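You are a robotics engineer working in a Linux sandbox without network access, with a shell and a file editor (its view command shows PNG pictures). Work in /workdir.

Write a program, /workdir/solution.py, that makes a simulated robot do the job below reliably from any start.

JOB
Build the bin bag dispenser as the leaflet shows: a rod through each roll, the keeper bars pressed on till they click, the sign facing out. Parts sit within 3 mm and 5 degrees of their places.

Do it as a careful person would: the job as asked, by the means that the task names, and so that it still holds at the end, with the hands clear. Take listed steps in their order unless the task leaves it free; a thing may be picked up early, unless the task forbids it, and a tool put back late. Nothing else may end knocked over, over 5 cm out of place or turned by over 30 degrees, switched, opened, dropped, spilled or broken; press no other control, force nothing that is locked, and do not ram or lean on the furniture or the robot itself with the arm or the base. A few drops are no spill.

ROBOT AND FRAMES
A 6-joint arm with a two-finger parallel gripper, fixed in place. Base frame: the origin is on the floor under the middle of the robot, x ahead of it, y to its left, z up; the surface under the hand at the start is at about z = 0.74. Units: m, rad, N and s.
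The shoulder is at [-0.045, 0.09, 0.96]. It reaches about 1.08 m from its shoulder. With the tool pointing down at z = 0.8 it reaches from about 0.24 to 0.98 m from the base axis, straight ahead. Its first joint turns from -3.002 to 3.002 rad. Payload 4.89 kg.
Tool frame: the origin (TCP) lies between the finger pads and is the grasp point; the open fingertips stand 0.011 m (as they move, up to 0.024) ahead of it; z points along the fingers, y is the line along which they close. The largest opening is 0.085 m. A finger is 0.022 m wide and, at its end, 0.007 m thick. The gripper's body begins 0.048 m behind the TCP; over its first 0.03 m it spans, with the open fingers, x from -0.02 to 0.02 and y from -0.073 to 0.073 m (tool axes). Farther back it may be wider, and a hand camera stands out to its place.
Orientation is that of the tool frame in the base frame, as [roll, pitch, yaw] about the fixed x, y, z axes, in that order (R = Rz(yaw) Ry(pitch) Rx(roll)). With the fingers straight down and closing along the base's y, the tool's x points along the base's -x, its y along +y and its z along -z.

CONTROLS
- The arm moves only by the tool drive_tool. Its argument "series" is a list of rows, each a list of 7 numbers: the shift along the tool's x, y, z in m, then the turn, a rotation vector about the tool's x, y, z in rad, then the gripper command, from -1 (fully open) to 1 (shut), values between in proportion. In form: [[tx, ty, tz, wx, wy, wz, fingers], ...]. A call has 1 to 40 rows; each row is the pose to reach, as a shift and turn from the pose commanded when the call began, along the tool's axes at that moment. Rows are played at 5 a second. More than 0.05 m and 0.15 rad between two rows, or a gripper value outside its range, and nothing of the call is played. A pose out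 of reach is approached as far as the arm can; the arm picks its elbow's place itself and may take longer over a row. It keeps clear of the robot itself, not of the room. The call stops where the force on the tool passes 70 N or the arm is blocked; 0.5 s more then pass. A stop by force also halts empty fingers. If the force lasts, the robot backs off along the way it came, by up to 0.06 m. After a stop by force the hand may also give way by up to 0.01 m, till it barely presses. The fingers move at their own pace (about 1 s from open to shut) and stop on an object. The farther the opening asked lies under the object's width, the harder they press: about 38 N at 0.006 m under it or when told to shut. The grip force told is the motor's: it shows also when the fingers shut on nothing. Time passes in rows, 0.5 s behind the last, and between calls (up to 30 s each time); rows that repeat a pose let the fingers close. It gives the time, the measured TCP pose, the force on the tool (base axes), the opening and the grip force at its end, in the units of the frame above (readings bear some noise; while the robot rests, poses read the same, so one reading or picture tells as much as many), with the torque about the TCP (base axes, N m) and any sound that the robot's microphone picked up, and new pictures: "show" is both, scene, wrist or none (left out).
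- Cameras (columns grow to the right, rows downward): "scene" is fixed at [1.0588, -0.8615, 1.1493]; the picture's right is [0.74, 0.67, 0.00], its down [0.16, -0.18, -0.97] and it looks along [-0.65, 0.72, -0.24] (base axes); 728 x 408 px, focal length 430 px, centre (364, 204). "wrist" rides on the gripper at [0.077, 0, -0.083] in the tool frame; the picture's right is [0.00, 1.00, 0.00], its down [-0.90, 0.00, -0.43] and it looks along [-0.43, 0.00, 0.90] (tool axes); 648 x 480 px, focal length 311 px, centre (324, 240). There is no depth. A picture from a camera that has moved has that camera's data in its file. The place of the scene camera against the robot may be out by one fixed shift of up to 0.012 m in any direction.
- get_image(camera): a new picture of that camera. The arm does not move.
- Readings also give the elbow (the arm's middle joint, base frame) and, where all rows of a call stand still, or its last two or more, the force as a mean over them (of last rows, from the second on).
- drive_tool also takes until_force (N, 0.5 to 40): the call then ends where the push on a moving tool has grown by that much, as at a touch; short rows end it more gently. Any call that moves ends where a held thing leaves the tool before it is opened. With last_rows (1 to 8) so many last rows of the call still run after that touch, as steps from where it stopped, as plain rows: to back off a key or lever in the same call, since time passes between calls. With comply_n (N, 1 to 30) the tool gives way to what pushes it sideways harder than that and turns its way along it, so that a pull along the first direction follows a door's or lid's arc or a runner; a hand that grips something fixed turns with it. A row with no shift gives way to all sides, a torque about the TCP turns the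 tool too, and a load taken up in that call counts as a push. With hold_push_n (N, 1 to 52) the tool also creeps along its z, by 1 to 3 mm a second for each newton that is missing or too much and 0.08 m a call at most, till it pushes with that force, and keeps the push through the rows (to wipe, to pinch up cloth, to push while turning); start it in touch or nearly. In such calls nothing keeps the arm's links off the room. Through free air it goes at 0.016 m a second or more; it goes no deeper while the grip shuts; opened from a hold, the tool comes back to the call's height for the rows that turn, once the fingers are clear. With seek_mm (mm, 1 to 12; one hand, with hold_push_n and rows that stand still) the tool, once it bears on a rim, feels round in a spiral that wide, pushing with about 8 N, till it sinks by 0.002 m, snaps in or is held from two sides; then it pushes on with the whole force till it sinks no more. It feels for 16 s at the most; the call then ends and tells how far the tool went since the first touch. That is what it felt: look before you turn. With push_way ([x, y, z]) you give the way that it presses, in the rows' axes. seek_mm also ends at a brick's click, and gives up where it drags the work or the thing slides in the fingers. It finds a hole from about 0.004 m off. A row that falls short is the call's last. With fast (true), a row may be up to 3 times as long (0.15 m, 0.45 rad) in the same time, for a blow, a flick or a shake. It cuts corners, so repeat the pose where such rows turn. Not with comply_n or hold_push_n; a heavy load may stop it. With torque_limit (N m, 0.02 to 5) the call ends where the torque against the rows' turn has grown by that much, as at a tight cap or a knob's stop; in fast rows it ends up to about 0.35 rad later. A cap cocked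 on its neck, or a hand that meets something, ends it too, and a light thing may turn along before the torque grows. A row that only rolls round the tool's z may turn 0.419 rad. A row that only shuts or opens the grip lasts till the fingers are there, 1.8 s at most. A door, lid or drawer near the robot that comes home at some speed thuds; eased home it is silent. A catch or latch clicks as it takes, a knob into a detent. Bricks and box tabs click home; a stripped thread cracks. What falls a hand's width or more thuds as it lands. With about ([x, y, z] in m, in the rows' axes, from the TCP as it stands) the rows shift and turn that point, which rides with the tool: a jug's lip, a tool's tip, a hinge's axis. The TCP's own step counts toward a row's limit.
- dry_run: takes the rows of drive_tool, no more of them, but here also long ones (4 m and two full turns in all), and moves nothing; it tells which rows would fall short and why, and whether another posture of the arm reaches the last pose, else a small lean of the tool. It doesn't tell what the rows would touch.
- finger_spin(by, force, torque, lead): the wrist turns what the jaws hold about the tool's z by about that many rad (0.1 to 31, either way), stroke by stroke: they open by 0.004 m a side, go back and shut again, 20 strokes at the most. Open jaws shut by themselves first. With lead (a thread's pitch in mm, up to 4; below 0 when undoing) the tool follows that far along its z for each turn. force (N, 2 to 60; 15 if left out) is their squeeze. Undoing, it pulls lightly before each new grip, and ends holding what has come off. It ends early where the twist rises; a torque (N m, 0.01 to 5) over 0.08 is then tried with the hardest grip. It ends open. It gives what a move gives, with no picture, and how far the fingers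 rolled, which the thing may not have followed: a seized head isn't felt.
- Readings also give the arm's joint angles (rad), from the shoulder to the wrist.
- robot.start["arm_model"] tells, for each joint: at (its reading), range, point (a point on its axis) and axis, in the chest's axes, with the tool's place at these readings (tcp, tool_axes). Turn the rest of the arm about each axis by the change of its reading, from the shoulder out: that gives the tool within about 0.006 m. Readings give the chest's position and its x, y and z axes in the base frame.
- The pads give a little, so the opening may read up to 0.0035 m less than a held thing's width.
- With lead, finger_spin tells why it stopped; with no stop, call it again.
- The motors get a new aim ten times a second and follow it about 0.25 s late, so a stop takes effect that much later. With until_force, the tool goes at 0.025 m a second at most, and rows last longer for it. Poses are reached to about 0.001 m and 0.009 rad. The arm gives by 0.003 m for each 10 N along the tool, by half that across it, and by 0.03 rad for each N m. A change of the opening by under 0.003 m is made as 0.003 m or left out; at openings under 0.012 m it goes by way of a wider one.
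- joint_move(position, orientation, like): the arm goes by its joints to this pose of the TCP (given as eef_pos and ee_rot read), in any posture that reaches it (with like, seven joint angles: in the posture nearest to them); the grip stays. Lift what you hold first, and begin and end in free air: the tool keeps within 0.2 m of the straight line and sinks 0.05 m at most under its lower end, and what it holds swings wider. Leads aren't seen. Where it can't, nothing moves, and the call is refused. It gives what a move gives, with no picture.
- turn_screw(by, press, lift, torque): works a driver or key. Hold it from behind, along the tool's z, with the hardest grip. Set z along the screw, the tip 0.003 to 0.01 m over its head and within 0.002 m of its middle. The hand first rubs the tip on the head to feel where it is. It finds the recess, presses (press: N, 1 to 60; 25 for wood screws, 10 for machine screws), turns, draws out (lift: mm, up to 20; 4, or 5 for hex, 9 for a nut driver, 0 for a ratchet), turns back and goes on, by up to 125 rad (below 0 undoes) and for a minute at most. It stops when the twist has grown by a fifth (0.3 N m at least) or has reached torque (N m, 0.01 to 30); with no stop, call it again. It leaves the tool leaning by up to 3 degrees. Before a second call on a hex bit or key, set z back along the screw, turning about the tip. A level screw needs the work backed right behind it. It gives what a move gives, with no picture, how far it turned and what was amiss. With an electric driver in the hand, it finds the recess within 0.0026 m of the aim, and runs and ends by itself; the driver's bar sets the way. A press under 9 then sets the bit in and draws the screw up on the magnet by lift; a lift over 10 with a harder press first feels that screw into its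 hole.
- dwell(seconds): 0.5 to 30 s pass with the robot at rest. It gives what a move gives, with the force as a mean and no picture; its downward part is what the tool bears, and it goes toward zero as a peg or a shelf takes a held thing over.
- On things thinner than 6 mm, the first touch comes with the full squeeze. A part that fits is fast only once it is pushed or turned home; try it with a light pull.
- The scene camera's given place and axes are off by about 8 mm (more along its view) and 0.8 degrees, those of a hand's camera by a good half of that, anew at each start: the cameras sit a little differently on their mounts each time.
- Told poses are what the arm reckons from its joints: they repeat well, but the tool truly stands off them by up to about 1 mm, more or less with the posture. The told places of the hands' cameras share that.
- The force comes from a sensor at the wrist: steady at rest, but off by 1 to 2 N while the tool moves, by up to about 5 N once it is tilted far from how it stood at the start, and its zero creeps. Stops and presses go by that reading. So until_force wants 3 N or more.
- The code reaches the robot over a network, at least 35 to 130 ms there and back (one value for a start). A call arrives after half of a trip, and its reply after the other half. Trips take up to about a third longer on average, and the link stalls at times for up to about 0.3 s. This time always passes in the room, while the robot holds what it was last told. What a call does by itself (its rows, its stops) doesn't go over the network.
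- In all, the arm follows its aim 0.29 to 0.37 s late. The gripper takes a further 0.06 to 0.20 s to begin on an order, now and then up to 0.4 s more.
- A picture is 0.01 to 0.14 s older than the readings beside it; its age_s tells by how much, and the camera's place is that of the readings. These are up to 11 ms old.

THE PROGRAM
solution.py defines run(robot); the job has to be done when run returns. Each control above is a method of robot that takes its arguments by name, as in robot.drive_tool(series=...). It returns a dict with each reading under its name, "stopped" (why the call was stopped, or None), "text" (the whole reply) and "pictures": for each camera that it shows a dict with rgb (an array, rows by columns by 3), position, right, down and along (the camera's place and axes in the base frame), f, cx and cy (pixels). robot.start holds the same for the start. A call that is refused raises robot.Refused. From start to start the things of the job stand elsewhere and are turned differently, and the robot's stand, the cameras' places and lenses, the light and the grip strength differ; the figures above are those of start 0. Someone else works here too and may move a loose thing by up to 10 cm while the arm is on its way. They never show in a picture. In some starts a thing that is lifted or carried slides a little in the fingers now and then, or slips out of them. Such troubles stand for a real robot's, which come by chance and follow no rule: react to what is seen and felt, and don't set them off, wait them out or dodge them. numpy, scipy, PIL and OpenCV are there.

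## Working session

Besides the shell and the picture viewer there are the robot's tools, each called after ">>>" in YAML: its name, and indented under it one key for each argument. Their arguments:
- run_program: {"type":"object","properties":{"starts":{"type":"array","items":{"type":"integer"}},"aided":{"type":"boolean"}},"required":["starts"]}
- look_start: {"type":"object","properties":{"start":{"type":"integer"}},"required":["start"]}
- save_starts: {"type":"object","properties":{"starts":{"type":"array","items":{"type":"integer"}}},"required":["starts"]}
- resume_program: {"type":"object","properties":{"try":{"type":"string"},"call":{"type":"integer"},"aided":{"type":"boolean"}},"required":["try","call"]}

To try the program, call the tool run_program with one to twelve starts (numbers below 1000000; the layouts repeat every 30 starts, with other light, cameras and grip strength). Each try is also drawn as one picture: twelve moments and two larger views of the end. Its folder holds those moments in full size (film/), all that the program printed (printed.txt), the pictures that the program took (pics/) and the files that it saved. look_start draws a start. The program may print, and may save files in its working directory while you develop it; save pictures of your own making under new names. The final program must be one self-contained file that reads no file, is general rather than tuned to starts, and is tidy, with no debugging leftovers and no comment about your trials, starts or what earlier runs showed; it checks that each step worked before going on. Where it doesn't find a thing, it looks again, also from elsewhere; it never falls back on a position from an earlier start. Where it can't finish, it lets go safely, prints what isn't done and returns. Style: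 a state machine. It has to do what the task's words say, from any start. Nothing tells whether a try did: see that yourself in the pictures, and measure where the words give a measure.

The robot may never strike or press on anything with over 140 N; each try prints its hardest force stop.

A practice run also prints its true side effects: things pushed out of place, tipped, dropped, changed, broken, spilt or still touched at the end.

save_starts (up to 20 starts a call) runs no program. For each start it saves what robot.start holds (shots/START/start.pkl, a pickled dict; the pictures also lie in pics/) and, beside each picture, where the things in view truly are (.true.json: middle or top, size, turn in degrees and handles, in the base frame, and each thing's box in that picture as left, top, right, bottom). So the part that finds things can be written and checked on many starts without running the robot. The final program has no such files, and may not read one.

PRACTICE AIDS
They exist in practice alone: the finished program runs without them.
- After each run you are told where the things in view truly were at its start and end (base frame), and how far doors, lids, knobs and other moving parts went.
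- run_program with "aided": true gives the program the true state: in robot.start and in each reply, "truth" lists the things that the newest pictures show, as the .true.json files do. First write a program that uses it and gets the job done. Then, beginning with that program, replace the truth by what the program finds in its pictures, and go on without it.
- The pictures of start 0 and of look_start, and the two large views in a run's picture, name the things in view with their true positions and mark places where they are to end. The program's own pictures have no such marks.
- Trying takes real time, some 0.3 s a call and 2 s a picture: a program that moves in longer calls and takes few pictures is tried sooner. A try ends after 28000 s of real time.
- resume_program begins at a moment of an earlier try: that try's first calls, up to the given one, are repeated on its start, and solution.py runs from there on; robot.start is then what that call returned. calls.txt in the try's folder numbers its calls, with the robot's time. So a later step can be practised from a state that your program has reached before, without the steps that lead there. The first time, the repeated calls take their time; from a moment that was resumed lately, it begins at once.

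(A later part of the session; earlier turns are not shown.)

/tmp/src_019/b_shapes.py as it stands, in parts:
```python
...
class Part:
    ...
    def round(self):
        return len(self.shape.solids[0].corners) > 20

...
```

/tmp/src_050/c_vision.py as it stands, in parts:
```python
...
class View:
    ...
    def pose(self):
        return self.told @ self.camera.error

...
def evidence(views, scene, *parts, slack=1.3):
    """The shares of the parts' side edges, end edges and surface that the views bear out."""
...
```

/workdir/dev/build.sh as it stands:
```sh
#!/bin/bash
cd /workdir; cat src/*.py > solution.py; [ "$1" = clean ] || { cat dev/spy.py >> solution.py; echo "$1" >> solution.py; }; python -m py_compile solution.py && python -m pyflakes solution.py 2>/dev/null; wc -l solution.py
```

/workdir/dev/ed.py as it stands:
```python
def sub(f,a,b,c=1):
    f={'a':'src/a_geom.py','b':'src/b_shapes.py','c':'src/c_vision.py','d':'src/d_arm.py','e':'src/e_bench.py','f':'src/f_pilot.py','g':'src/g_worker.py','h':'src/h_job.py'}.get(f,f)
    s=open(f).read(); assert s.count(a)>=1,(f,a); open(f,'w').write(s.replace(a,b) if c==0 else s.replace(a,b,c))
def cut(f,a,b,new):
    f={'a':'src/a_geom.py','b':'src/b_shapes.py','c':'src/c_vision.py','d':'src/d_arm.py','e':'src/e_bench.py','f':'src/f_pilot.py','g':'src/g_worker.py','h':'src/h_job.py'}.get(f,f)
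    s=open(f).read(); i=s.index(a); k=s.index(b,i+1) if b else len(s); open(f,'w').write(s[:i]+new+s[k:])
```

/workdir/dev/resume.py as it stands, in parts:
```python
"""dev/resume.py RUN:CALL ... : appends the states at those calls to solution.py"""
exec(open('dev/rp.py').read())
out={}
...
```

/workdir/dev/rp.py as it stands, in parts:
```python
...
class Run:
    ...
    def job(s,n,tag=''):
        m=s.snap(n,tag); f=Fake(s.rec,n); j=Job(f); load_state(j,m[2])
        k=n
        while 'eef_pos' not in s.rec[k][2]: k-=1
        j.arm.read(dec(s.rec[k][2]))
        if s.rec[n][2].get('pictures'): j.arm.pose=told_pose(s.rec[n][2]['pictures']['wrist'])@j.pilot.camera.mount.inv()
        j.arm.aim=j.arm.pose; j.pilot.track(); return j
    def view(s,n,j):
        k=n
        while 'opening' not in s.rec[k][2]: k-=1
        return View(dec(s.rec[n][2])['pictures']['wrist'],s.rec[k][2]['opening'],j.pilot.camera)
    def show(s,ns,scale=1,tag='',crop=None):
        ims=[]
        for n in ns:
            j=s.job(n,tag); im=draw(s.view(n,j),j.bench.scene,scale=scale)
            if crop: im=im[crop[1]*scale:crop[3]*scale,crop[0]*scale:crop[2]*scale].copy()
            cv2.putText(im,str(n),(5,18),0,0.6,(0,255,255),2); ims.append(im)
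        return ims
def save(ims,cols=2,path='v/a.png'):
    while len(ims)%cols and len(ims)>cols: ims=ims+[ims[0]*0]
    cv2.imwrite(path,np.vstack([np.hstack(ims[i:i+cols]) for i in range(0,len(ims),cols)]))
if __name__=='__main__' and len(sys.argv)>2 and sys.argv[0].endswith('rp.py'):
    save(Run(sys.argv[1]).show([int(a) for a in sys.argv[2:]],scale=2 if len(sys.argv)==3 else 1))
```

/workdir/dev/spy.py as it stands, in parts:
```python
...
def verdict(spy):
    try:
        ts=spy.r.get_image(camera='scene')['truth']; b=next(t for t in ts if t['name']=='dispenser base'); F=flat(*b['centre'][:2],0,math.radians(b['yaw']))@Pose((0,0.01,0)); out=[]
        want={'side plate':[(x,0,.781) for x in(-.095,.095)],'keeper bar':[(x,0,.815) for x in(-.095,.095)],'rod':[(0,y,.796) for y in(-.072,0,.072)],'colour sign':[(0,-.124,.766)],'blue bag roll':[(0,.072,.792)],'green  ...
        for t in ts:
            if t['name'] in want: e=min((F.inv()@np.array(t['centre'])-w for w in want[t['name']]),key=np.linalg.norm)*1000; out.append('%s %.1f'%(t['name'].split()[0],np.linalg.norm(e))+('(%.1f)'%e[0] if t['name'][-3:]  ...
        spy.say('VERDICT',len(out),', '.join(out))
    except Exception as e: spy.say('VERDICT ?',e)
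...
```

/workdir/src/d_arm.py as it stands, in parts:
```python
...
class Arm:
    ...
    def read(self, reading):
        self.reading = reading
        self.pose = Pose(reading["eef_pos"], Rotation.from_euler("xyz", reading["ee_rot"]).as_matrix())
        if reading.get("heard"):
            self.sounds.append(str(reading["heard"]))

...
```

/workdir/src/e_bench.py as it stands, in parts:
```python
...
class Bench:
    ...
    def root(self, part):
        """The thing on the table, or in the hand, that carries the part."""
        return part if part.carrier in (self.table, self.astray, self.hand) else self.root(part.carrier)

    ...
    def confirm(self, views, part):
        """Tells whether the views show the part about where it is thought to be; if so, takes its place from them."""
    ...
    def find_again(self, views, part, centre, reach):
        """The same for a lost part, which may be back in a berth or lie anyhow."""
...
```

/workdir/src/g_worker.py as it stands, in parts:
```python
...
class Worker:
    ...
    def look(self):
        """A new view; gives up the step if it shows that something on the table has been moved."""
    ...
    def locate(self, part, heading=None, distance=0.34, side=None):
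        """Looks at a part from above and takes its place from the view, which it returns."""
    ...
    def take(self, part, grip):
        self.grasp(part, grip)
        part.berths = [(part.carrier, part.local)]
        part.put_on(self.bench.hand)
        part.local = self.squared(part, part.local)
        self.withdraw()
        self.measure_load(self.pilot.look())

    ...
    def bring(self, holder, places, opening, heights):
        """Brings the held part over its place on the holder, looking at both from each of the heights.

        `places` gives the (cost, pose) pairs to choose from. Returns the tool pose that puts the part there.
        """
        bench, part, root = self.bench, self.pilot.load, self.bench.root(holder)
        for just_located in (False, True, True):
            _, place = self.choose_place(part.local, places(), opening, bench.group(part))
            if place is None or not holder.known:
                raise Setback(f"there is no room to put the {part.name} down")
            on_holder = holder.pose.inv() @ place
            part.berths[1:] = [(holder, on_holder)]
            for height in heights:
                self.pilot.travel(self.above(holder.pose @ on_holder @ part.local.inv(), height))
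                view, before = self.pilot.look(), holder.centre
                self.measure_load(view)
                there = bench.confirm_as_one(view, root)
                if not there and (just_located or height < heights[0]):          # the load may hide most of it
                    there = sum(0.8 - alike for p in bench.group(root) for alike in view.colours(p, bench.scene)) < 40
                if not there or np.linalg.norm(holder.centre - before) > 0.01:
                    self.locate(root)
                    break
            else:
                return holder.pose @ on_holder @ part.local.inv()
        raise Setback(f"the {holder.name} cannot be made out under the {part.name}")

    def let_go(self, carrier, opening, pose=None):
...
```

```bash
cd /workdir; python - <<'E'
exec(open('dev/ed.py').read())
sub('g','''                view, before = self.pilot.look(), holder.centre
''','''                view, before, stood = self.pilot.look(), holder.centre, root.local
''')
sub('g','''                    self.locate(root)
                    break
            else:
''','''                    self.locate(root)
                    break
                if part in bench.keepers and height < 0.05:       # from so near, the bar hides the edges that count
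                    root.local = stood
            else:
''')
E
cat > /tmp/t8.py <<'E'
exec(open('dev/rp.py').read().split("if __name__")[0])
r=Run('54_268')
def rep(p,k):
    t=min((t for t in r.rec[k][2]['truth'] if t['name']=='side plate'),key=lambda t:np.linalg.norm(p.centre-t['centre']))
    return p.carrier.name,(p.pose.R.T@(p.centre-t['centre'])*1000).round(1),p.pose.R[2].round(2)
for mode in ('tumbled','noberth'):
    j=r.job(101,'== SEEK'); b=j.bench; p=next(x for x in b.plates if x.lost)
    p.tumbled=True
    if mode=='noberth': p.berths=[]
    views=[r.view(k,j) for k in (103,105,107,109)]
    print(mode,b.find_again(views,p,p.centre,0.22),rep(p,109))
    if not p.lost:
        v=r.view(111,j); print(b.confirm([v],p),rep(p,111),evidence([v],b.scene,p))
save(r.show([111,107],tag='fallen'))
E
python /tmp/t8.py; grep -n "^class Hunt" -A75 src/c_vision.py
```

```text
tumbled True ('base', array([-0.6, -0.6,  0.3]), array([ 0.  , -0.14,  0.99]))
True ('base', array([-0.5, -0.6,  0.1]), array([-0.01, -0.14,  0.99])) Evidence(sides=np.float64(0.7352941176470589), ends=np.float64(0.9428571428571428), colour=np.float32(0.9857562))
noberth False ('base', array([ -1.2,  87. , -13.9]), array([0.02, 0.  , 1.  ]))
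532:class Hunt:
533-    """Looks for a long part in any pose, by patches of its colour that the known things do not account for.
534-
535-    Poses are given as arrays of the part's middles and axes.
536-    """
537-
538-    def __init__(self, views, scene, part):
539-        self.views, self.part = views, part
540-        self.images = [self.image_of(view, scene) for view in views]
541-        length, rim = part.shape.half[1], 0.008
542-        middle, tips = np.linspace(-0.8, 0.8, 13) * length, length - vec(0.004, 0.009, 0.015)
543-        steel = part.shape.paints[0] == STEEL        # it shows only by the glint along its top
544-        across, self.lift = ([0], 0.75 * ROD_R * UP) if steel else ([-0.75, 0, 0.75], 0.0)
545-        groups = [(0.6, product(middle, across, [0]))]
546-        for s in (-1, 1):
547-            groups += [(0.2, product(s * tips, across, [0])), (-0.3, product(middle, [s], [s * rim])),
548-                       (-0.15, product(s * (length + rim * vec(0.6, 1.2)), across, [0]))]
549-        groups = [(share, list(spots)) for share, spots in groups]
550-        self.spots = np.vstack([spots for _, spots in groups])
551-        self.shares = np.concatenate([[share / len(spots)] * len(spots) for share, spots in groups])
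552-
553-    def image_of(self, view, scene):
554-        """For each pixel: how much it looks like the part, whether that tells anything, and the scene's distance."""
555-        rows, columns = view.camera.size
556-        pixels = np.mgrid[1:columns:3.0, 1:rows:3.0].T
557-        depth, paint, _ = cast(scene, view.pose.p, view.rays(pixels.reshape(-1, 2)))
558-        own = self.part.shape.paints[0]
559-        greys = [STEEL, WHITE, BLUE, GREEN, BLACK, BORE]
560-        rivals = [own, BOARD, PRINT] + {STEEL: greys, BLACK: greys, WHITE: greys + [SLATE]}.get(own, [])
561-        depth, taken = (cv2.resize(a.reshape(pixels.shape[:2]).astype(np.float32), (columns, rows),
562-                                   interpolation=cv2.INTER_NEAREST) for a in (depth.clip(0, 9), np.isin(paint, rivals)))
563-        alike = view.standing_out(own)
564-        telling = view.clear * (1 - alike * cv2.dilate(taken, np.ones((5, 5), np.uint8)))
565-        return np.dstack([alike * telling, telling, depth]).astype(np.float32)
566-
567-    def merit(self, p, R, images=None, least=0.7):
568-        """How well each pose fills a patch in every view; `least` is the share of the part that has to show."""
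569-        half, total = self.part.shape.half * (1, 0, 1), 0.0
570-        p = p + self.lift
571-        for view, image in zip(self.views, images or self.images):
572-            side = np.cross(R[:, :, 1], p - view.pose.p)
573-            side /= np.linalg.norm(side, axis=1, keepdims=True)
574-            corner = half * np.sign(np.einsum("nij,ni->nj", R, side))
575-            across = side * half[0] if self.part.round else np.einsum("nij,nj->ni", R, corner)
576-            points = p[:, None] + self.spots @ np.stack([R[:, :, 1], across, side], 1)
577-            alike, telling, depth = view.sample(image, view.project(points)[0]).transpose(2, 0, 1)
578-            shown = np.linalg.norm(points - view.pose.p, axis=2) < depth + 0.006
579-            total += (alike * shown) @ self.shares / np.maximum((telling * shown) @ self.shares.clip(0), least)
580-        return total / len(self.views)
581-
582-    def merit_of(self, poses, least=0.7):
583-        middles, axes = np.array([q @ self.part.shape.middle for q in poses]), np.array([q.R for q in poses])
584-        return self.merit(middles, axes, least=least)
585-
586-    def seeds(self, centre, reach, chance):
587-        """Poses through pairs of places that look like the part in all views."""
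588-        places = np.r_[centre[:2], TABLE_Z] + chance.uniform((-reach, -reach, 0), (reach, reach, 0.11), (600, 500, 3))
589-        votes = 0.0
590-        for view, image in zip(self.views, self.images):
591-            alike, telling, _ = view.sample(image, view.project(places)[0]).transpose(2, 0, 1)
592-            votes += alike - 0.6 * telling
593-        places = places.reshape(-1, 3)[np.argsort(-votes.ravel() - 0.2 * chance.random(votes.size))[:3000]]
594-        a, b = places[chance.integers(len(places), size=(2, 100000))]
595-        apart = np.linalg.norm(a - b, axis=1) / self.part.shape.half[1]
596-        a, b = (q[(apart > 0.7) & (apart < 2)][:6000] for q in (a, b))
597-        y = (a - b) / np.linalg.norm(a - b, axis=1, keepdims=True)
598-        x = np.cross(y, chance.normal(size=y.shape))
599-        x /= np.linalg.norm(x, axis=1, keepdims=True)
600-        return (a + b) / 2, np.stack([x, y, np.cross(x, y)], 2)
601-
602-    def poses(self, centre, reach, count):
603-        """The likeliest poses, unlike each other, that a random climb from the seeds ends in."""
604-        chance, half = np.random.default_rng(0), self.part.shape.half
605-        p, R = self.seeds(centre, reach, chance)
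606-        for blur, stride, keep in ((4, 0.012, 600), (2, 0.005, 300), (0.8, 0.002, 150)) if len(p) else ():
607-            images = [np.dstack([cv2.GaussianBlur(image[..., :2], (0, 0), blur), image[..., 2]])Traceback (most recent call last):
  File "/tmp/t8.py", line 14, in <module>
    save(r.show([111,107],tag='fallen'))
         ~~~~~~^^^^^^^^^^^^^^^^^^^^^^^^
  File "<string>", line 39, in show
  File "<string>", line 26, in job
  File "<string>", line 24, in snap
IndexError: list index out of range
```

View /workdir/v/a.png

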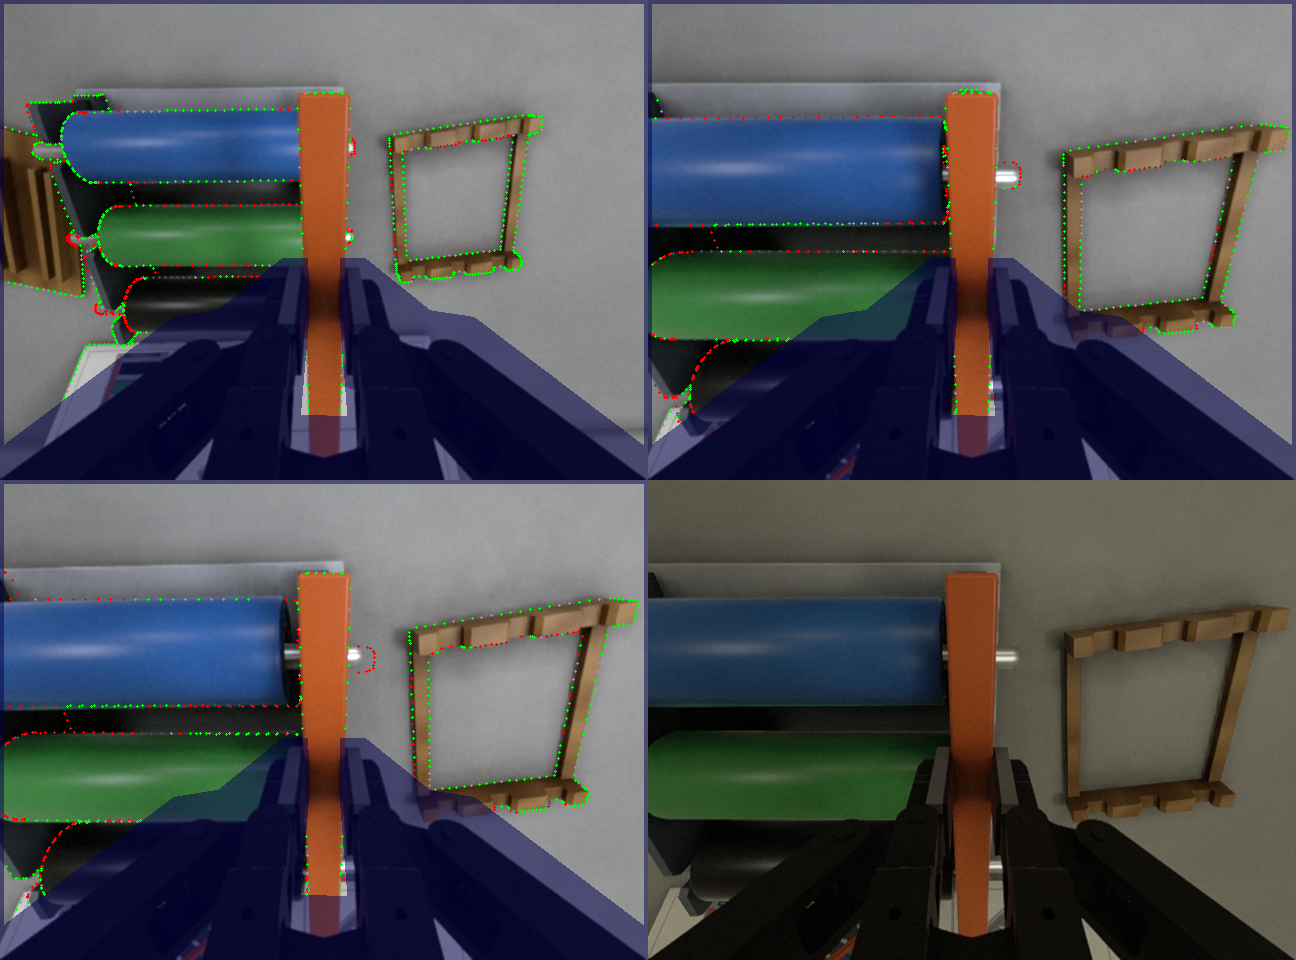

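```bash
cd /workdir; python - <<'E'
exec(open('dev/ed.py').read())
sub('e','''            part.berths = [(part.carrier, part.local)]
        for rod in self.rods:
''','''            part.berths = [(part.carrier, part.local)]
            part.tumbled |= part.carrier is self.base and part in self.flats        # it may ride up in its slot
        for rod in self.rods:
''')
E
dev/build.sh "MOVES=(7,1)
_tr=Job.trim_roll
def _t(j):
    b=j.bench
    if not hasattr(j,'once') and j.first_open(b.rolls) is b.rolls[2]: j.once=1; b.shaken|={p for p in b.done if p.round}
    return _tr(j)
Job.trim_roll=_t"; awk 'length>120' src/*.py
```

```text
3000 solution.py
```

>>> run_program:
  starts: [264,267,271]
  aided: true

```text
start 264: the program ran to its end; ended at 1151 s after 498 calls; force stops 0; side effects: none; picture: runs/055_start264/film.png
truly, at the start (base frame, m): dispenser base middle [0.512, 0.417, 0.752], turned 51.0 degrees; side plate middle [0.617, 0.257, 0.779], turned -43.0 degrees; side plate middle [0.65, 0.227, 0.779], turned -43.0 degrees; rod middle [0.324, 0.602, 0.76], turned -43.0 degrees; black bag roll middle [0.293, 0.672, 0.822], turned -38.0 degrees; rod middle [0.353, 0.574, 0.76], turned -43.0 degrees; green bag roll middle [0.208, 0.595, 0.822], turned 132.0 degrees; rod middle [0.382, 0.547, 0.76], turned -43.0 degrees; blue bag roll middle [0.408, 0.764, 0.822], turned 83.0 degrees; colour sign middle [0.683, 0.196, 0.764], turned -133.0 degrees; keeper bar middle [0.726, 0.165, 0.748], turned -49.0 degrees; keeper bar middle [0.788, 0.076, 0.748], turned -7.0 degrees; rod rest middle [0.354, 0.574, 0.751], turned 47.0 degrees; plate rack middle [0.65, 0.227, 0.75], turned -43.0 degrees; dispenser leaflet middle [0.67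, 0.641, 0.873], turned -46.0 degrees
truly, at the end (base frame, m): dispenser base middle [0.512, 0.418, 0.752], turned 52.0 degrees; side plate middle [0.563, 0.499, 0.781], turned 52.0 degrees; side plate middle [0.445, 0.35, 0.781], turned 52.0 degrees; rod middle [0.56, 0.379, 0.796], turned -38.0 degrees; black bag roll middle [0.56, 0.379, 0.792], turned 142.0 degrees; rod middle [0.447, 0.47, 0.796], turned 142.0 degrees; green bag roll middle [0.503, 0.423, 0.792], turned -38.0 degrees; rod middle [0.503, 0.424, 0.796], turned -38.0 degrees; blue bag roll middle [0.447, 0.47, 0.792], turned 141.0 degrees; colour sign middle [0.601, 0.347, 0.766], turned 52.0 degrees; keeper bar middle [0.445, 0.35, 0.815], turned 52.0 degrees; keeper bar middle [0.563, 0.499, 0.815], turned 52.0 degrees; dispenser leaflet middle [0.67, 0.641, 0.873], turned -46.0 degrees; rod rest middle [0.354, 0.574, 0.751], turned 47.0 degrees; plate rack middle [0.651, 0.226, 0.75], turned -43.0 degrees
Setback while trying to stand a side plate in its channel: the side plate does not go home.
Setback while trying to stand a side plate in its channel: no longer in its place: black roll.
The dispenser is built.

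start 267: the program ran to its end; ended at 1280 s after 561 calls; force stops 0; side effects: none; picture: runs/055_start267/film.png
truly, at the start (base frame, m): dispenser base middle [0.452, 0.39, 0.752], turned 133.0 degrees; side plate middle [0.571, 0.259, 0.779], turned -62.0 degrees; side plate middle [0.592, 0.219, 0.779], turned -62.0 degrees; rod middle [0.253, 0.566, 0.76], turned -39.0 degrees; black bag roll middle [0.254, 0.695, 0.822], turned -103.0 degrees; rod middle [0.284, 0.541, 0.76], turned -39.0 degrees; green bag roll middle [0.127, 0.604, 0.822], turned 93.0 degrees; rod middle [0.315, 0.515, 0.76], turned -39.0 degrees; blue bag roll middle [0.249, 0.309, 0.822], turned 96.0 degrees; colour sign middle [0.613, 0.18, 0.764], turned -152.0 degrees; keeper bar middle [0.738, 0.139, 0.748], turned -48.0 degrees; keeper bar middle [0.605, 0.063, 0.748], turned -45.0 degrees; plate rack middle [0.592, 0.219, 0.75], turned -62.0 degrees; dispenser leaflet middle [0.625, 0.569, 0.873], turned -45.0 degrees; rod rest middle [0.285, 0.54, 0.751], turned 51.0 degrees
truly, at the end (base frame, m): dispenser base middle [0.452, 0.39, 0.752], turned 133.0 degrees; side plate middle [0.381, 0.453, 0.781], turned -47.0 degrees; side plate middle [0.509, 0.313, 0.781], turned 133.0 degrees; rod middle [0.444, 0.384, 0.796], turned -138.0 degrees; black bag roll middle [0.498, 0.433, 0.792], turned 43.0 degrees; rod middle [0.392, 0.334, 0.796], turned 42.0 degrees; green bag roll middle [0.445, 0.384, 0.792], turned 42.0 degrees; rod middle [0.498, 0.433, 0.796], turned 43.0 degrees; blue bag roll middle [0.392, 0.334, 0.792], turned 42.0 degrees; colour sign middle [0.536, 0.467, 0.766], turned 133.0 degrees; keeper bar middle [0.381, 0.453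, 0.815], turned 133.0 degrees; keeper bar middle [0.509, 0.313, 0.815], turned -47.0 degrees; dispenser leaflet middle [0.625, 0.569, 0.873], turned -45.0 degrees; rod rest middle [0.284, 0.541, 0.751], turned 50.0 degrees; plate rack middle [0.59, 0.222, 0.75], turned -63.0 degrees
Setback while trying to stand a side plate in its channel: no longer in its place: black roll.
Setback while trying to thread a rod into the roll: there is no room to thread the rod.
The dispenser is built.

start 271: the program ran to its end; ended at 1353 s after 596 calls; force stops 0; side effects: none; picture: runs/055_start271/film.png
truly, at the start (base frame, m): dispenser base middle [0.573, 0.537, 0.752], turned -49.0 degrees; side plate middle [0.68, 0.407, 0.779], turned -37.0 degrees; side plate middle [0.716, 0.38, 0.779], turned -37.0 degrees; rod middle [0.314, 0.68, 0.76], turned -44.0 degrees; black bag roll middle [0.314, 0.803, 0.822], turned 112.0 degrees; rod middle [0.342, 0.652, 0.76], turned -44.0 degrees; green bag roll middle [0.468, 0.777, 0.822], turned 82.0 degrees; rod middle [0.371, 0.624, 0.76], turned -44.0 degrees; blue bag roll middle [0.211, 0.688, 0.822], turned -38.0 degrees; colour sign middle [0.753, 0.353, 0.764], turned -127.0 degrees; keeper bar middle [0.774, 0.286, 0.748], turned -45.0 degrees; keeper bar middle [0.811, 0.233, 0.748], turned -29.0 degrees; plate rack middle [0.716, 0.38, 0.75], turned -37.0 degrees
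truly, at the end (base frame, m): dispenser base middle [0.573, 0.537, 0.752], turned -49.0 degrees; side plate middle [0.644, 0.472, 0.781], turned -48.0 degrees; side plate middle [0.519, 0.615, 0.781], turned -49.0 degrees; rod middle [0.581, 0.544, 0.796], turned 41.0 degrees; black bag roll middle [0.528, 0.496, 0.792], turned -139.0 degrees; rod middle [0.636, 0.592, 0.796], turned 41.0 degrees; green bag roll middle [0.582, 0.543, 0.792], turned -139.0 degrees; rod middle [0.528, 0.495, 0.796], turned 41.0 degrees; blue bag roll middle [0.635, 0.592, 0.792], turned 41.0 degrees; colour sign middle [0.488, 0.461, 0.766], turned -49.0 degrees; keeper bar middle [0.519, 0.615, 0.815], turned 131.0 degrees; keeper bar middle [0.644, 0.472, 0.815], turned 132.0 degrees; plate rack middle [0.715, 0.381, 0.75], turned -36.0 degrees; dispenser leaflet middle [0.734, 0.732, 0.873], turned -46.0 degrees
Setback while trying to stand a side plate in its channel: the plate rack is not where it was.
Setback while trying to lay a roll in the rack: the blue roll sits askew in the fingers.
Setback while trying to lay a roll in the rack: the part has slipped out of the fingers.
The dispenser is built.
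```

```bash
cd /workdir; grep -h VERDICT runs/055_start*/log.txt; grep MOVED runs/055_start*/log.txt; dev/lg 55_264 24 75 | cut -c1-135 | head -48; echo; dev/lg 55_267 | grep -B12 -A16 -m1 "no room to thread" | cut -c1-135
```

```text
VERDICT 11 side 0.4, side 0.9, rod 1.2(-1.2), black 1.2(-1.2), rod 1.6(1.0), green 1.6(-1.6), rod 1.1(-0.8), blue 1.6(1.0), colour 1.2, keeper 0.9, keeper 0.4
VERDICT 11 side 1.2, side 0.8, rod 1.1(1.1), black 1.0(0.1), rod 0.1(-0.0), green 0.9(0.4), rod 1.0(0.1), blue 0.1(-0.0), colour 1.0, keeper 1.2, keeper 0.8
VERDICT 11 side 1.1, side 0.8, rod 0.6(-0.0), black 1.8(1.4), rod 1.6(-0.2), green 1.6(1.4), rod 2.2(2.2), blue 1.2(-0.8), colour 1.6, keeper 0.8, keeper 1.1
runs/055_start264/log.txt:!! MOVED#24 black roll after survey 0.063 -11
runs/055_start267/log.txt:!! MOVED#24 black roll after survey 0.076 -5
runs/055_start271/log.txt:!! MOVED#24 plate rack after survey 0.087 -4
  seen#26 plate rack True 88/86/91 err [0.4, -0.1, 1.0] tilt 0
  seen#26 side plate True 87/100/94 err [-0.2, -0.1, 1.0] tilt 0
  one#28 plate rack True [0.88, 0.72, 0.89] err [0.1, -0.1, 1.0] tilt 0
    .29 t=81.2 8r 7 [0.5925, 0.2304, 0.8454] F[-0.2, 0.4, 0.3] o=0.0223
    .30 t=83.5 8r 7 [0.5925, 0.2307, 0.8152] F[0.7, 0.1, 0.3] o=0.0223
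  load#34 side plate 80/45/88 [-36.3, -0.2, 28.8] pitch -12.9 slope 13.0 err [-0.0, 7.1, 22.7] tilt 1
  load#36 side plate 79/63/94 [-31.8, -0.4, 42.6] pitch -1.5 slope -11.2 err [0.4, -1.9, 10.4] tilt 13
  one#36 base True [1.0, 0.91, 0.98] err [0.1, 0.2, 1.0] tilt 0
  load#38 side plate 100/44/97 [-31.1, -0.4, 42.1] pitch -1.1 slope -0.6 err [0.1, -3.0, 10.2] tilt 2
  one#38 base True [1.0, 0.94, 0.97] err [0.2, 0.2, 1.0] tilt 0
    .40 t=105.8 14r 14 [0.5908, 0.476, 0.8378] F[0.7, 0.9, 0.8] o=0.006 TOUCH 8
  load#41 side plate 47/41/93 [-31.7, -0.1, 39.6] pitch -1.9 slope 0.5 err [-0.0, -5.2, 9.4] tilt 4
  load#44 side plate 51/41/93 [-31.4, -0.2, 39.4] pitch -1.6 slope -0.2 err [0.1, -4.7, 9.3] tilt 4
  one#44 base True [0.97, 0.93, 0.97] err [-0.5, 0.6, 1.0] tilt 0
    .46 t=117.1 14r 14 [0.5887, 0.4784, 0.8385] F[-0.1, 0.1, 1.0] o=0.006 TOUCH 6
  load#47 side plate 60/53/91 [-32.8, 0.1, 45.2] pitch -2.4 slope 1.1 err [0.0, -4.4, 3.3] tilt 5
  load#50 side plate 100/42/92 [-31.8, 0.1, 44.9] pitch -1.5 slope -1.1 err [0.4, -5.5, 3.8] tilt 3
  one#50 base True [1.0, 0.94, 0.96] err [-0.0, 0.1, 1.0] tilt 0
    .52 t=127.3 14r 14 [0.5895, 0.4801, 0.8383] F[0.0, 0.9, 0.7] o=0.006 TOUCH 8
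  load#53 side plate 74/72/89 [-37.0, -0.1, 47.9] pitch -5.3 slope 3.9 err [1.1, -0.2, 0.5] tilt 5
  load#56 side plate 82/81/92 [-36.1, -0.1, 47.2] pitch -4.7 slope -0.7 err [0.9, -0.4, 1.3] tilt 2
  one#56 base True [1.0, 0.79, 0.96] err [-0.4, 0.2, 1.0] tilt 0
    .58 t=135.9 14r 14 [0.5871, 0.4773, 0.8491] F[0.0, 0.4, 0.9] o=0.006 TOUCH 6
  load#59 side plate 90/41/97 [-31.3, 0.1, 52.5] pitch 2.2 slope -7.5 err [1.5, -4.9, -3.6] tilt 3
  load#62 side plate 100/41/84 [-30.7, 0.1, 52.1] pitch 2.7 slope -0.8 err [0.6, -5.8, -4.0] tilt 8
  one#62 base True [0.97, 0.88, 0.98] err [-0.2, 0.4, 1.0] tilt 0
    .64 t=146.8 14r 14 [0.5883, 0.4789, 0.8378] F[1.0, 1.2, 1.4] o=0.006 TOUCH 11
  load#65 side plate 100/69/93 [-35.2, 0.0, 49.5] pitch -1.6 slope 4.8 err [1.2, 0.4, 1.1] tilt 5
  load#68 side plate 90/66/97 [-35.2, -0.0, 49.5] pitch -1.5 slope -0.1 err [0.4, 0.6, 1.1] tilt 1
  one#68 base True [0.98, 0.97, 0.97] err [-0.2, 0.1, 1.0] tilt 0
    .70 t=155.1 14r 14 [0.5902, 0.4778, 0.8452] F[-0.5, 2.5, 0.6] o=0.006 TOUCH 7
  load#71 side plate 75/69/97 [-35.1, -0.0, 49.9] pitch -1.0 slope -0.6 err [0.7, 0.5, 0.9] tilt 1
!! the side plate does not go home
== PLATE 75 t 160.5 cpu 71

  one#193 plate rack True [0.95, 1.0, 0.97] err [0.3, -0.1, 0.3] tilt 0
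    .195 t=447.6 11r 4.5 [0.5021, 0.1977, 0.7875] F[-0.6, -4.4, -0.5] o=0.0518 TOUCH 11
  seen#200 plate rack True 85/90/85 err [-0.3, -0.8, 0.3] tilt 0
  seen#200 green roll True 98/98/98 err [-0.5, -0.5, 0.1] tilt 90
== THREAD 200 t 455.9 cpu 110
  seen#202 rod rest True 56/74/82 err [-1.0, -0.3, 0.3] tilt 0
  one#204 rod rest True [0.63, 0.59, 0.94] err [-1.2, -0.5, 0.3] tilt 0
    .205 t=466.8 8r 7 [0.2847, 0.4877, 0.807] F[-0.5, -2.3, -0.6] o=0.0224
    .206 t=469.2 8r 7 [0.2878, 0.4848, 0.7768] F[0.1, -2.3, -0.7] o=0.0224
  load#210 rod 82/71/99 [-29.1, 0.3, 33.8] pitch 25.3 slope -0.0 err [-0.3, -0.4, -1.0] tilt 90
  seen#212 plate rack True 97/100/84 err [-1.2, -0.9, 0.3] tilt 0
  seen#212 green roll True 98/97/98 err [-1.4, -0.8, 0.1] tilt 90
!! there is no room to thread the rod
== THREAD 213 t 480.9 cpu 116
  seen#215 plate rack True 100/100/83 err [-0.9, -1.1, 0.3] tilt 0
  seen#215 green roll True 97/99/98 err [-1.1, -0.9, 0.1] tilt 90
!! there is no room to thread the rod
    .217 t=494.7 16r 4 [0.282, 0.4748, 0.7822] F[0.0, -1.8, -1.8] o=0.0115
    .218 t=497.0 13r 3 [0.2816, 0.4751, 0.7773] F[0.1, -1.7, -0.6] o=0.0115 TOUCH 8
== SEEK 221 t 501.2 cpu 118
  seen#229 rod rest True 65/68/77 err [-1.6, -0.3, 0.3] tilt 0
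  fallen#229 rod True heap [0.304 0.506 0.759] [0. 0. 1.] err [-1.4, -3.0, -0.8] tilt 90
== THREAD 229 t 521.6 cpu 123
    .236 t=540.6 8r 7 [0.2824, 0.4849, 0.8078] F[-0.9, -2.0, -0.7] o=0.0224
    .237 t=543.0 8r 7 [0.2844, 0.4825, 0.7774] F[-0.7, -1.9, 0.0] o=0.0224
  load#241 rod 86/93/99 [-21.3, 0.3, 31.7] pitch 26.4 slope 0.0 err [0.3, -0.1, -1.3] tilt 90
  seen#243 plate rack True 100/100/85 err [-1.0, -1.1, 0.3] tilt 0
  seen#243 green roll True 94/96/97 err [-1.1, -0.8, 0.1] tilt 90
!! there is no room to thread the rod
```

```bash
cd /workdir && dev/build.sh clean && cp solution.py /tmp/solution_056.py && rm -rf /tmp/src_056 && cp -r src /tmp/src_056 && wc -l solution.py && python -c "import ast;ast.parse(open('solution.py').read())" && awk 'length>120' solution.py | head && diff /tmp/solution_050.py solution.py | head -400
```

```text
2847 solution.py
2847 solution.py
1213c1213
<         if held > 0.002 and (self.opening < 0.4 * held or "left the tool" in str(self.reading["stopped"])):
---
>         if "left the tool" in str(self.reading["stopped"]) or held > 0.002 and self.opening < 0.4 * held:
1274a1275
>         self.shaken = set()                                 # those of them that a falling roll or rod may have knocked
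1425a1427,1435
>     def review(self, views):
>         """Notes the things that several of the views show to be gone, and follows the leaflet if it has been pushed."""
>         for thing, count in Counter(thing for view in views for thing in self.gone(view)).items():
>             if count > 1:
>                 self.lose(thing)
>         if self.leaflet.known and evidence(views, self.scene, self.leaflet, slack=3.0).sides < 0.3:
>             self.find(views, self.leaflet, self.leaflet.centre, 0.12)
>             self.leaflet.lost = False
> 
1430a1441
>             self.shaken |= {other for other in self.done if other.round and part.round}
1432a1444
>             part.tumbled |= part.carrier is self.base and part in self.flats        # it may ride up in its slot
1434c1446,1447
<             rod.tumbled |= rod.carrier is part
---
>             rod.tumbled |= rod.carrier.goes_with(part)
>         self.done.discard(part)
1602a1616,1620
>     def spills(self, pose):
>         """Tells whether a rod might slide out of the held roll at this pose of the hand."""
>         load = self.load
>         return any(rod.carrier is load for rod in self.bench.rods) and abs((pose @ load.local).R[2, 1]) > 0.17
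> 
1676c1694
<             if self.kinematics.spare(pose) < 0.01 or self.room(pose, opening, 0.03) < 0.025:
---
>             if self.spills(pose) or self.kinematics.spare(pose) < 0.01 or self.room(pose, opening, 0.03) < 0.025:
1741a1760
>         self.alarms = Counter()  # how often each thing has seemed to be gone
1765,1766c1784,1787
<             if len(views) > 1 and find(views, thing, centre, reach):
<                 return
---
>             if len(views) > 1:
>                 self.bench.review(views)
>                 if find(views, thing, centre, reach):
>                     return
1773c1794,1795
<         gone = self.bench.gone(view)
---
>         gone = [thing for thing in self.bench.gone(view) if self.alarms[thing] < 3]
>         self.alarms.update(gone)
1861,1862c1883
<         arm.move(self.short_of(part, goal, 0.03))
<         if not arm.feel(goal, 7):
---
>         if not (arm.feel(self.short_of(part, goal, 0.03), 7) and arm.feel(goal, 7)):
1983c2004
<                 view, before = self.pilot.look(), holder.centre
---
>                 view, before, stood = self.pilot.look(), holder.centre, root.local
1990a2012,2013
>                 if part in bench.keepers and height < 0.05:       # from so near, the bar hides the edges that count
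>                     root.local = stood
2082c2105
<         self.searches = Counter()        # how often each lost thing has been looked for in vain
---
>         self.searches = Counter()        # how often each lost thing has been looked for in vain, at each stage
2114a2138,2140
>         if not self.first_open(bench.rolls):
>             self.done -= bench.shaken
>             bench.shaken.clear()
2129c2155
<         """A lost thing that is worth looking for now; a held roll would hide the small ones."""
---
>         """A lost thing that is worth looking for now; a held roll would hide the small ones, or spill its rod."""
2132c2158,2161
<         return next((thing for thing in lost if self.searches[thing] < 3 and not (thing.width and blinkered)), None)
---
>         if blinkered and self.rod_in(self.pilot.load):
>             return None
>         return next((thing for thing in lost
>                      if self.searches[thing, len(self.done)] < 3 and not (thing.width and blinkered)), None)
2798,2799c2827,2829
<         self.seek(thing, 0.5 * self.searches[thing])
<         self.searches[thing] = self.searches[thing] + 1 if thing.lost else 0
---
>         tries = self.searches[thing, len(self.done)]
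>         self.seek(thing, 0.5 * tries)
>         self.searches[thing, len(self.done)] = tries + 1 if thing.lost else 0
```

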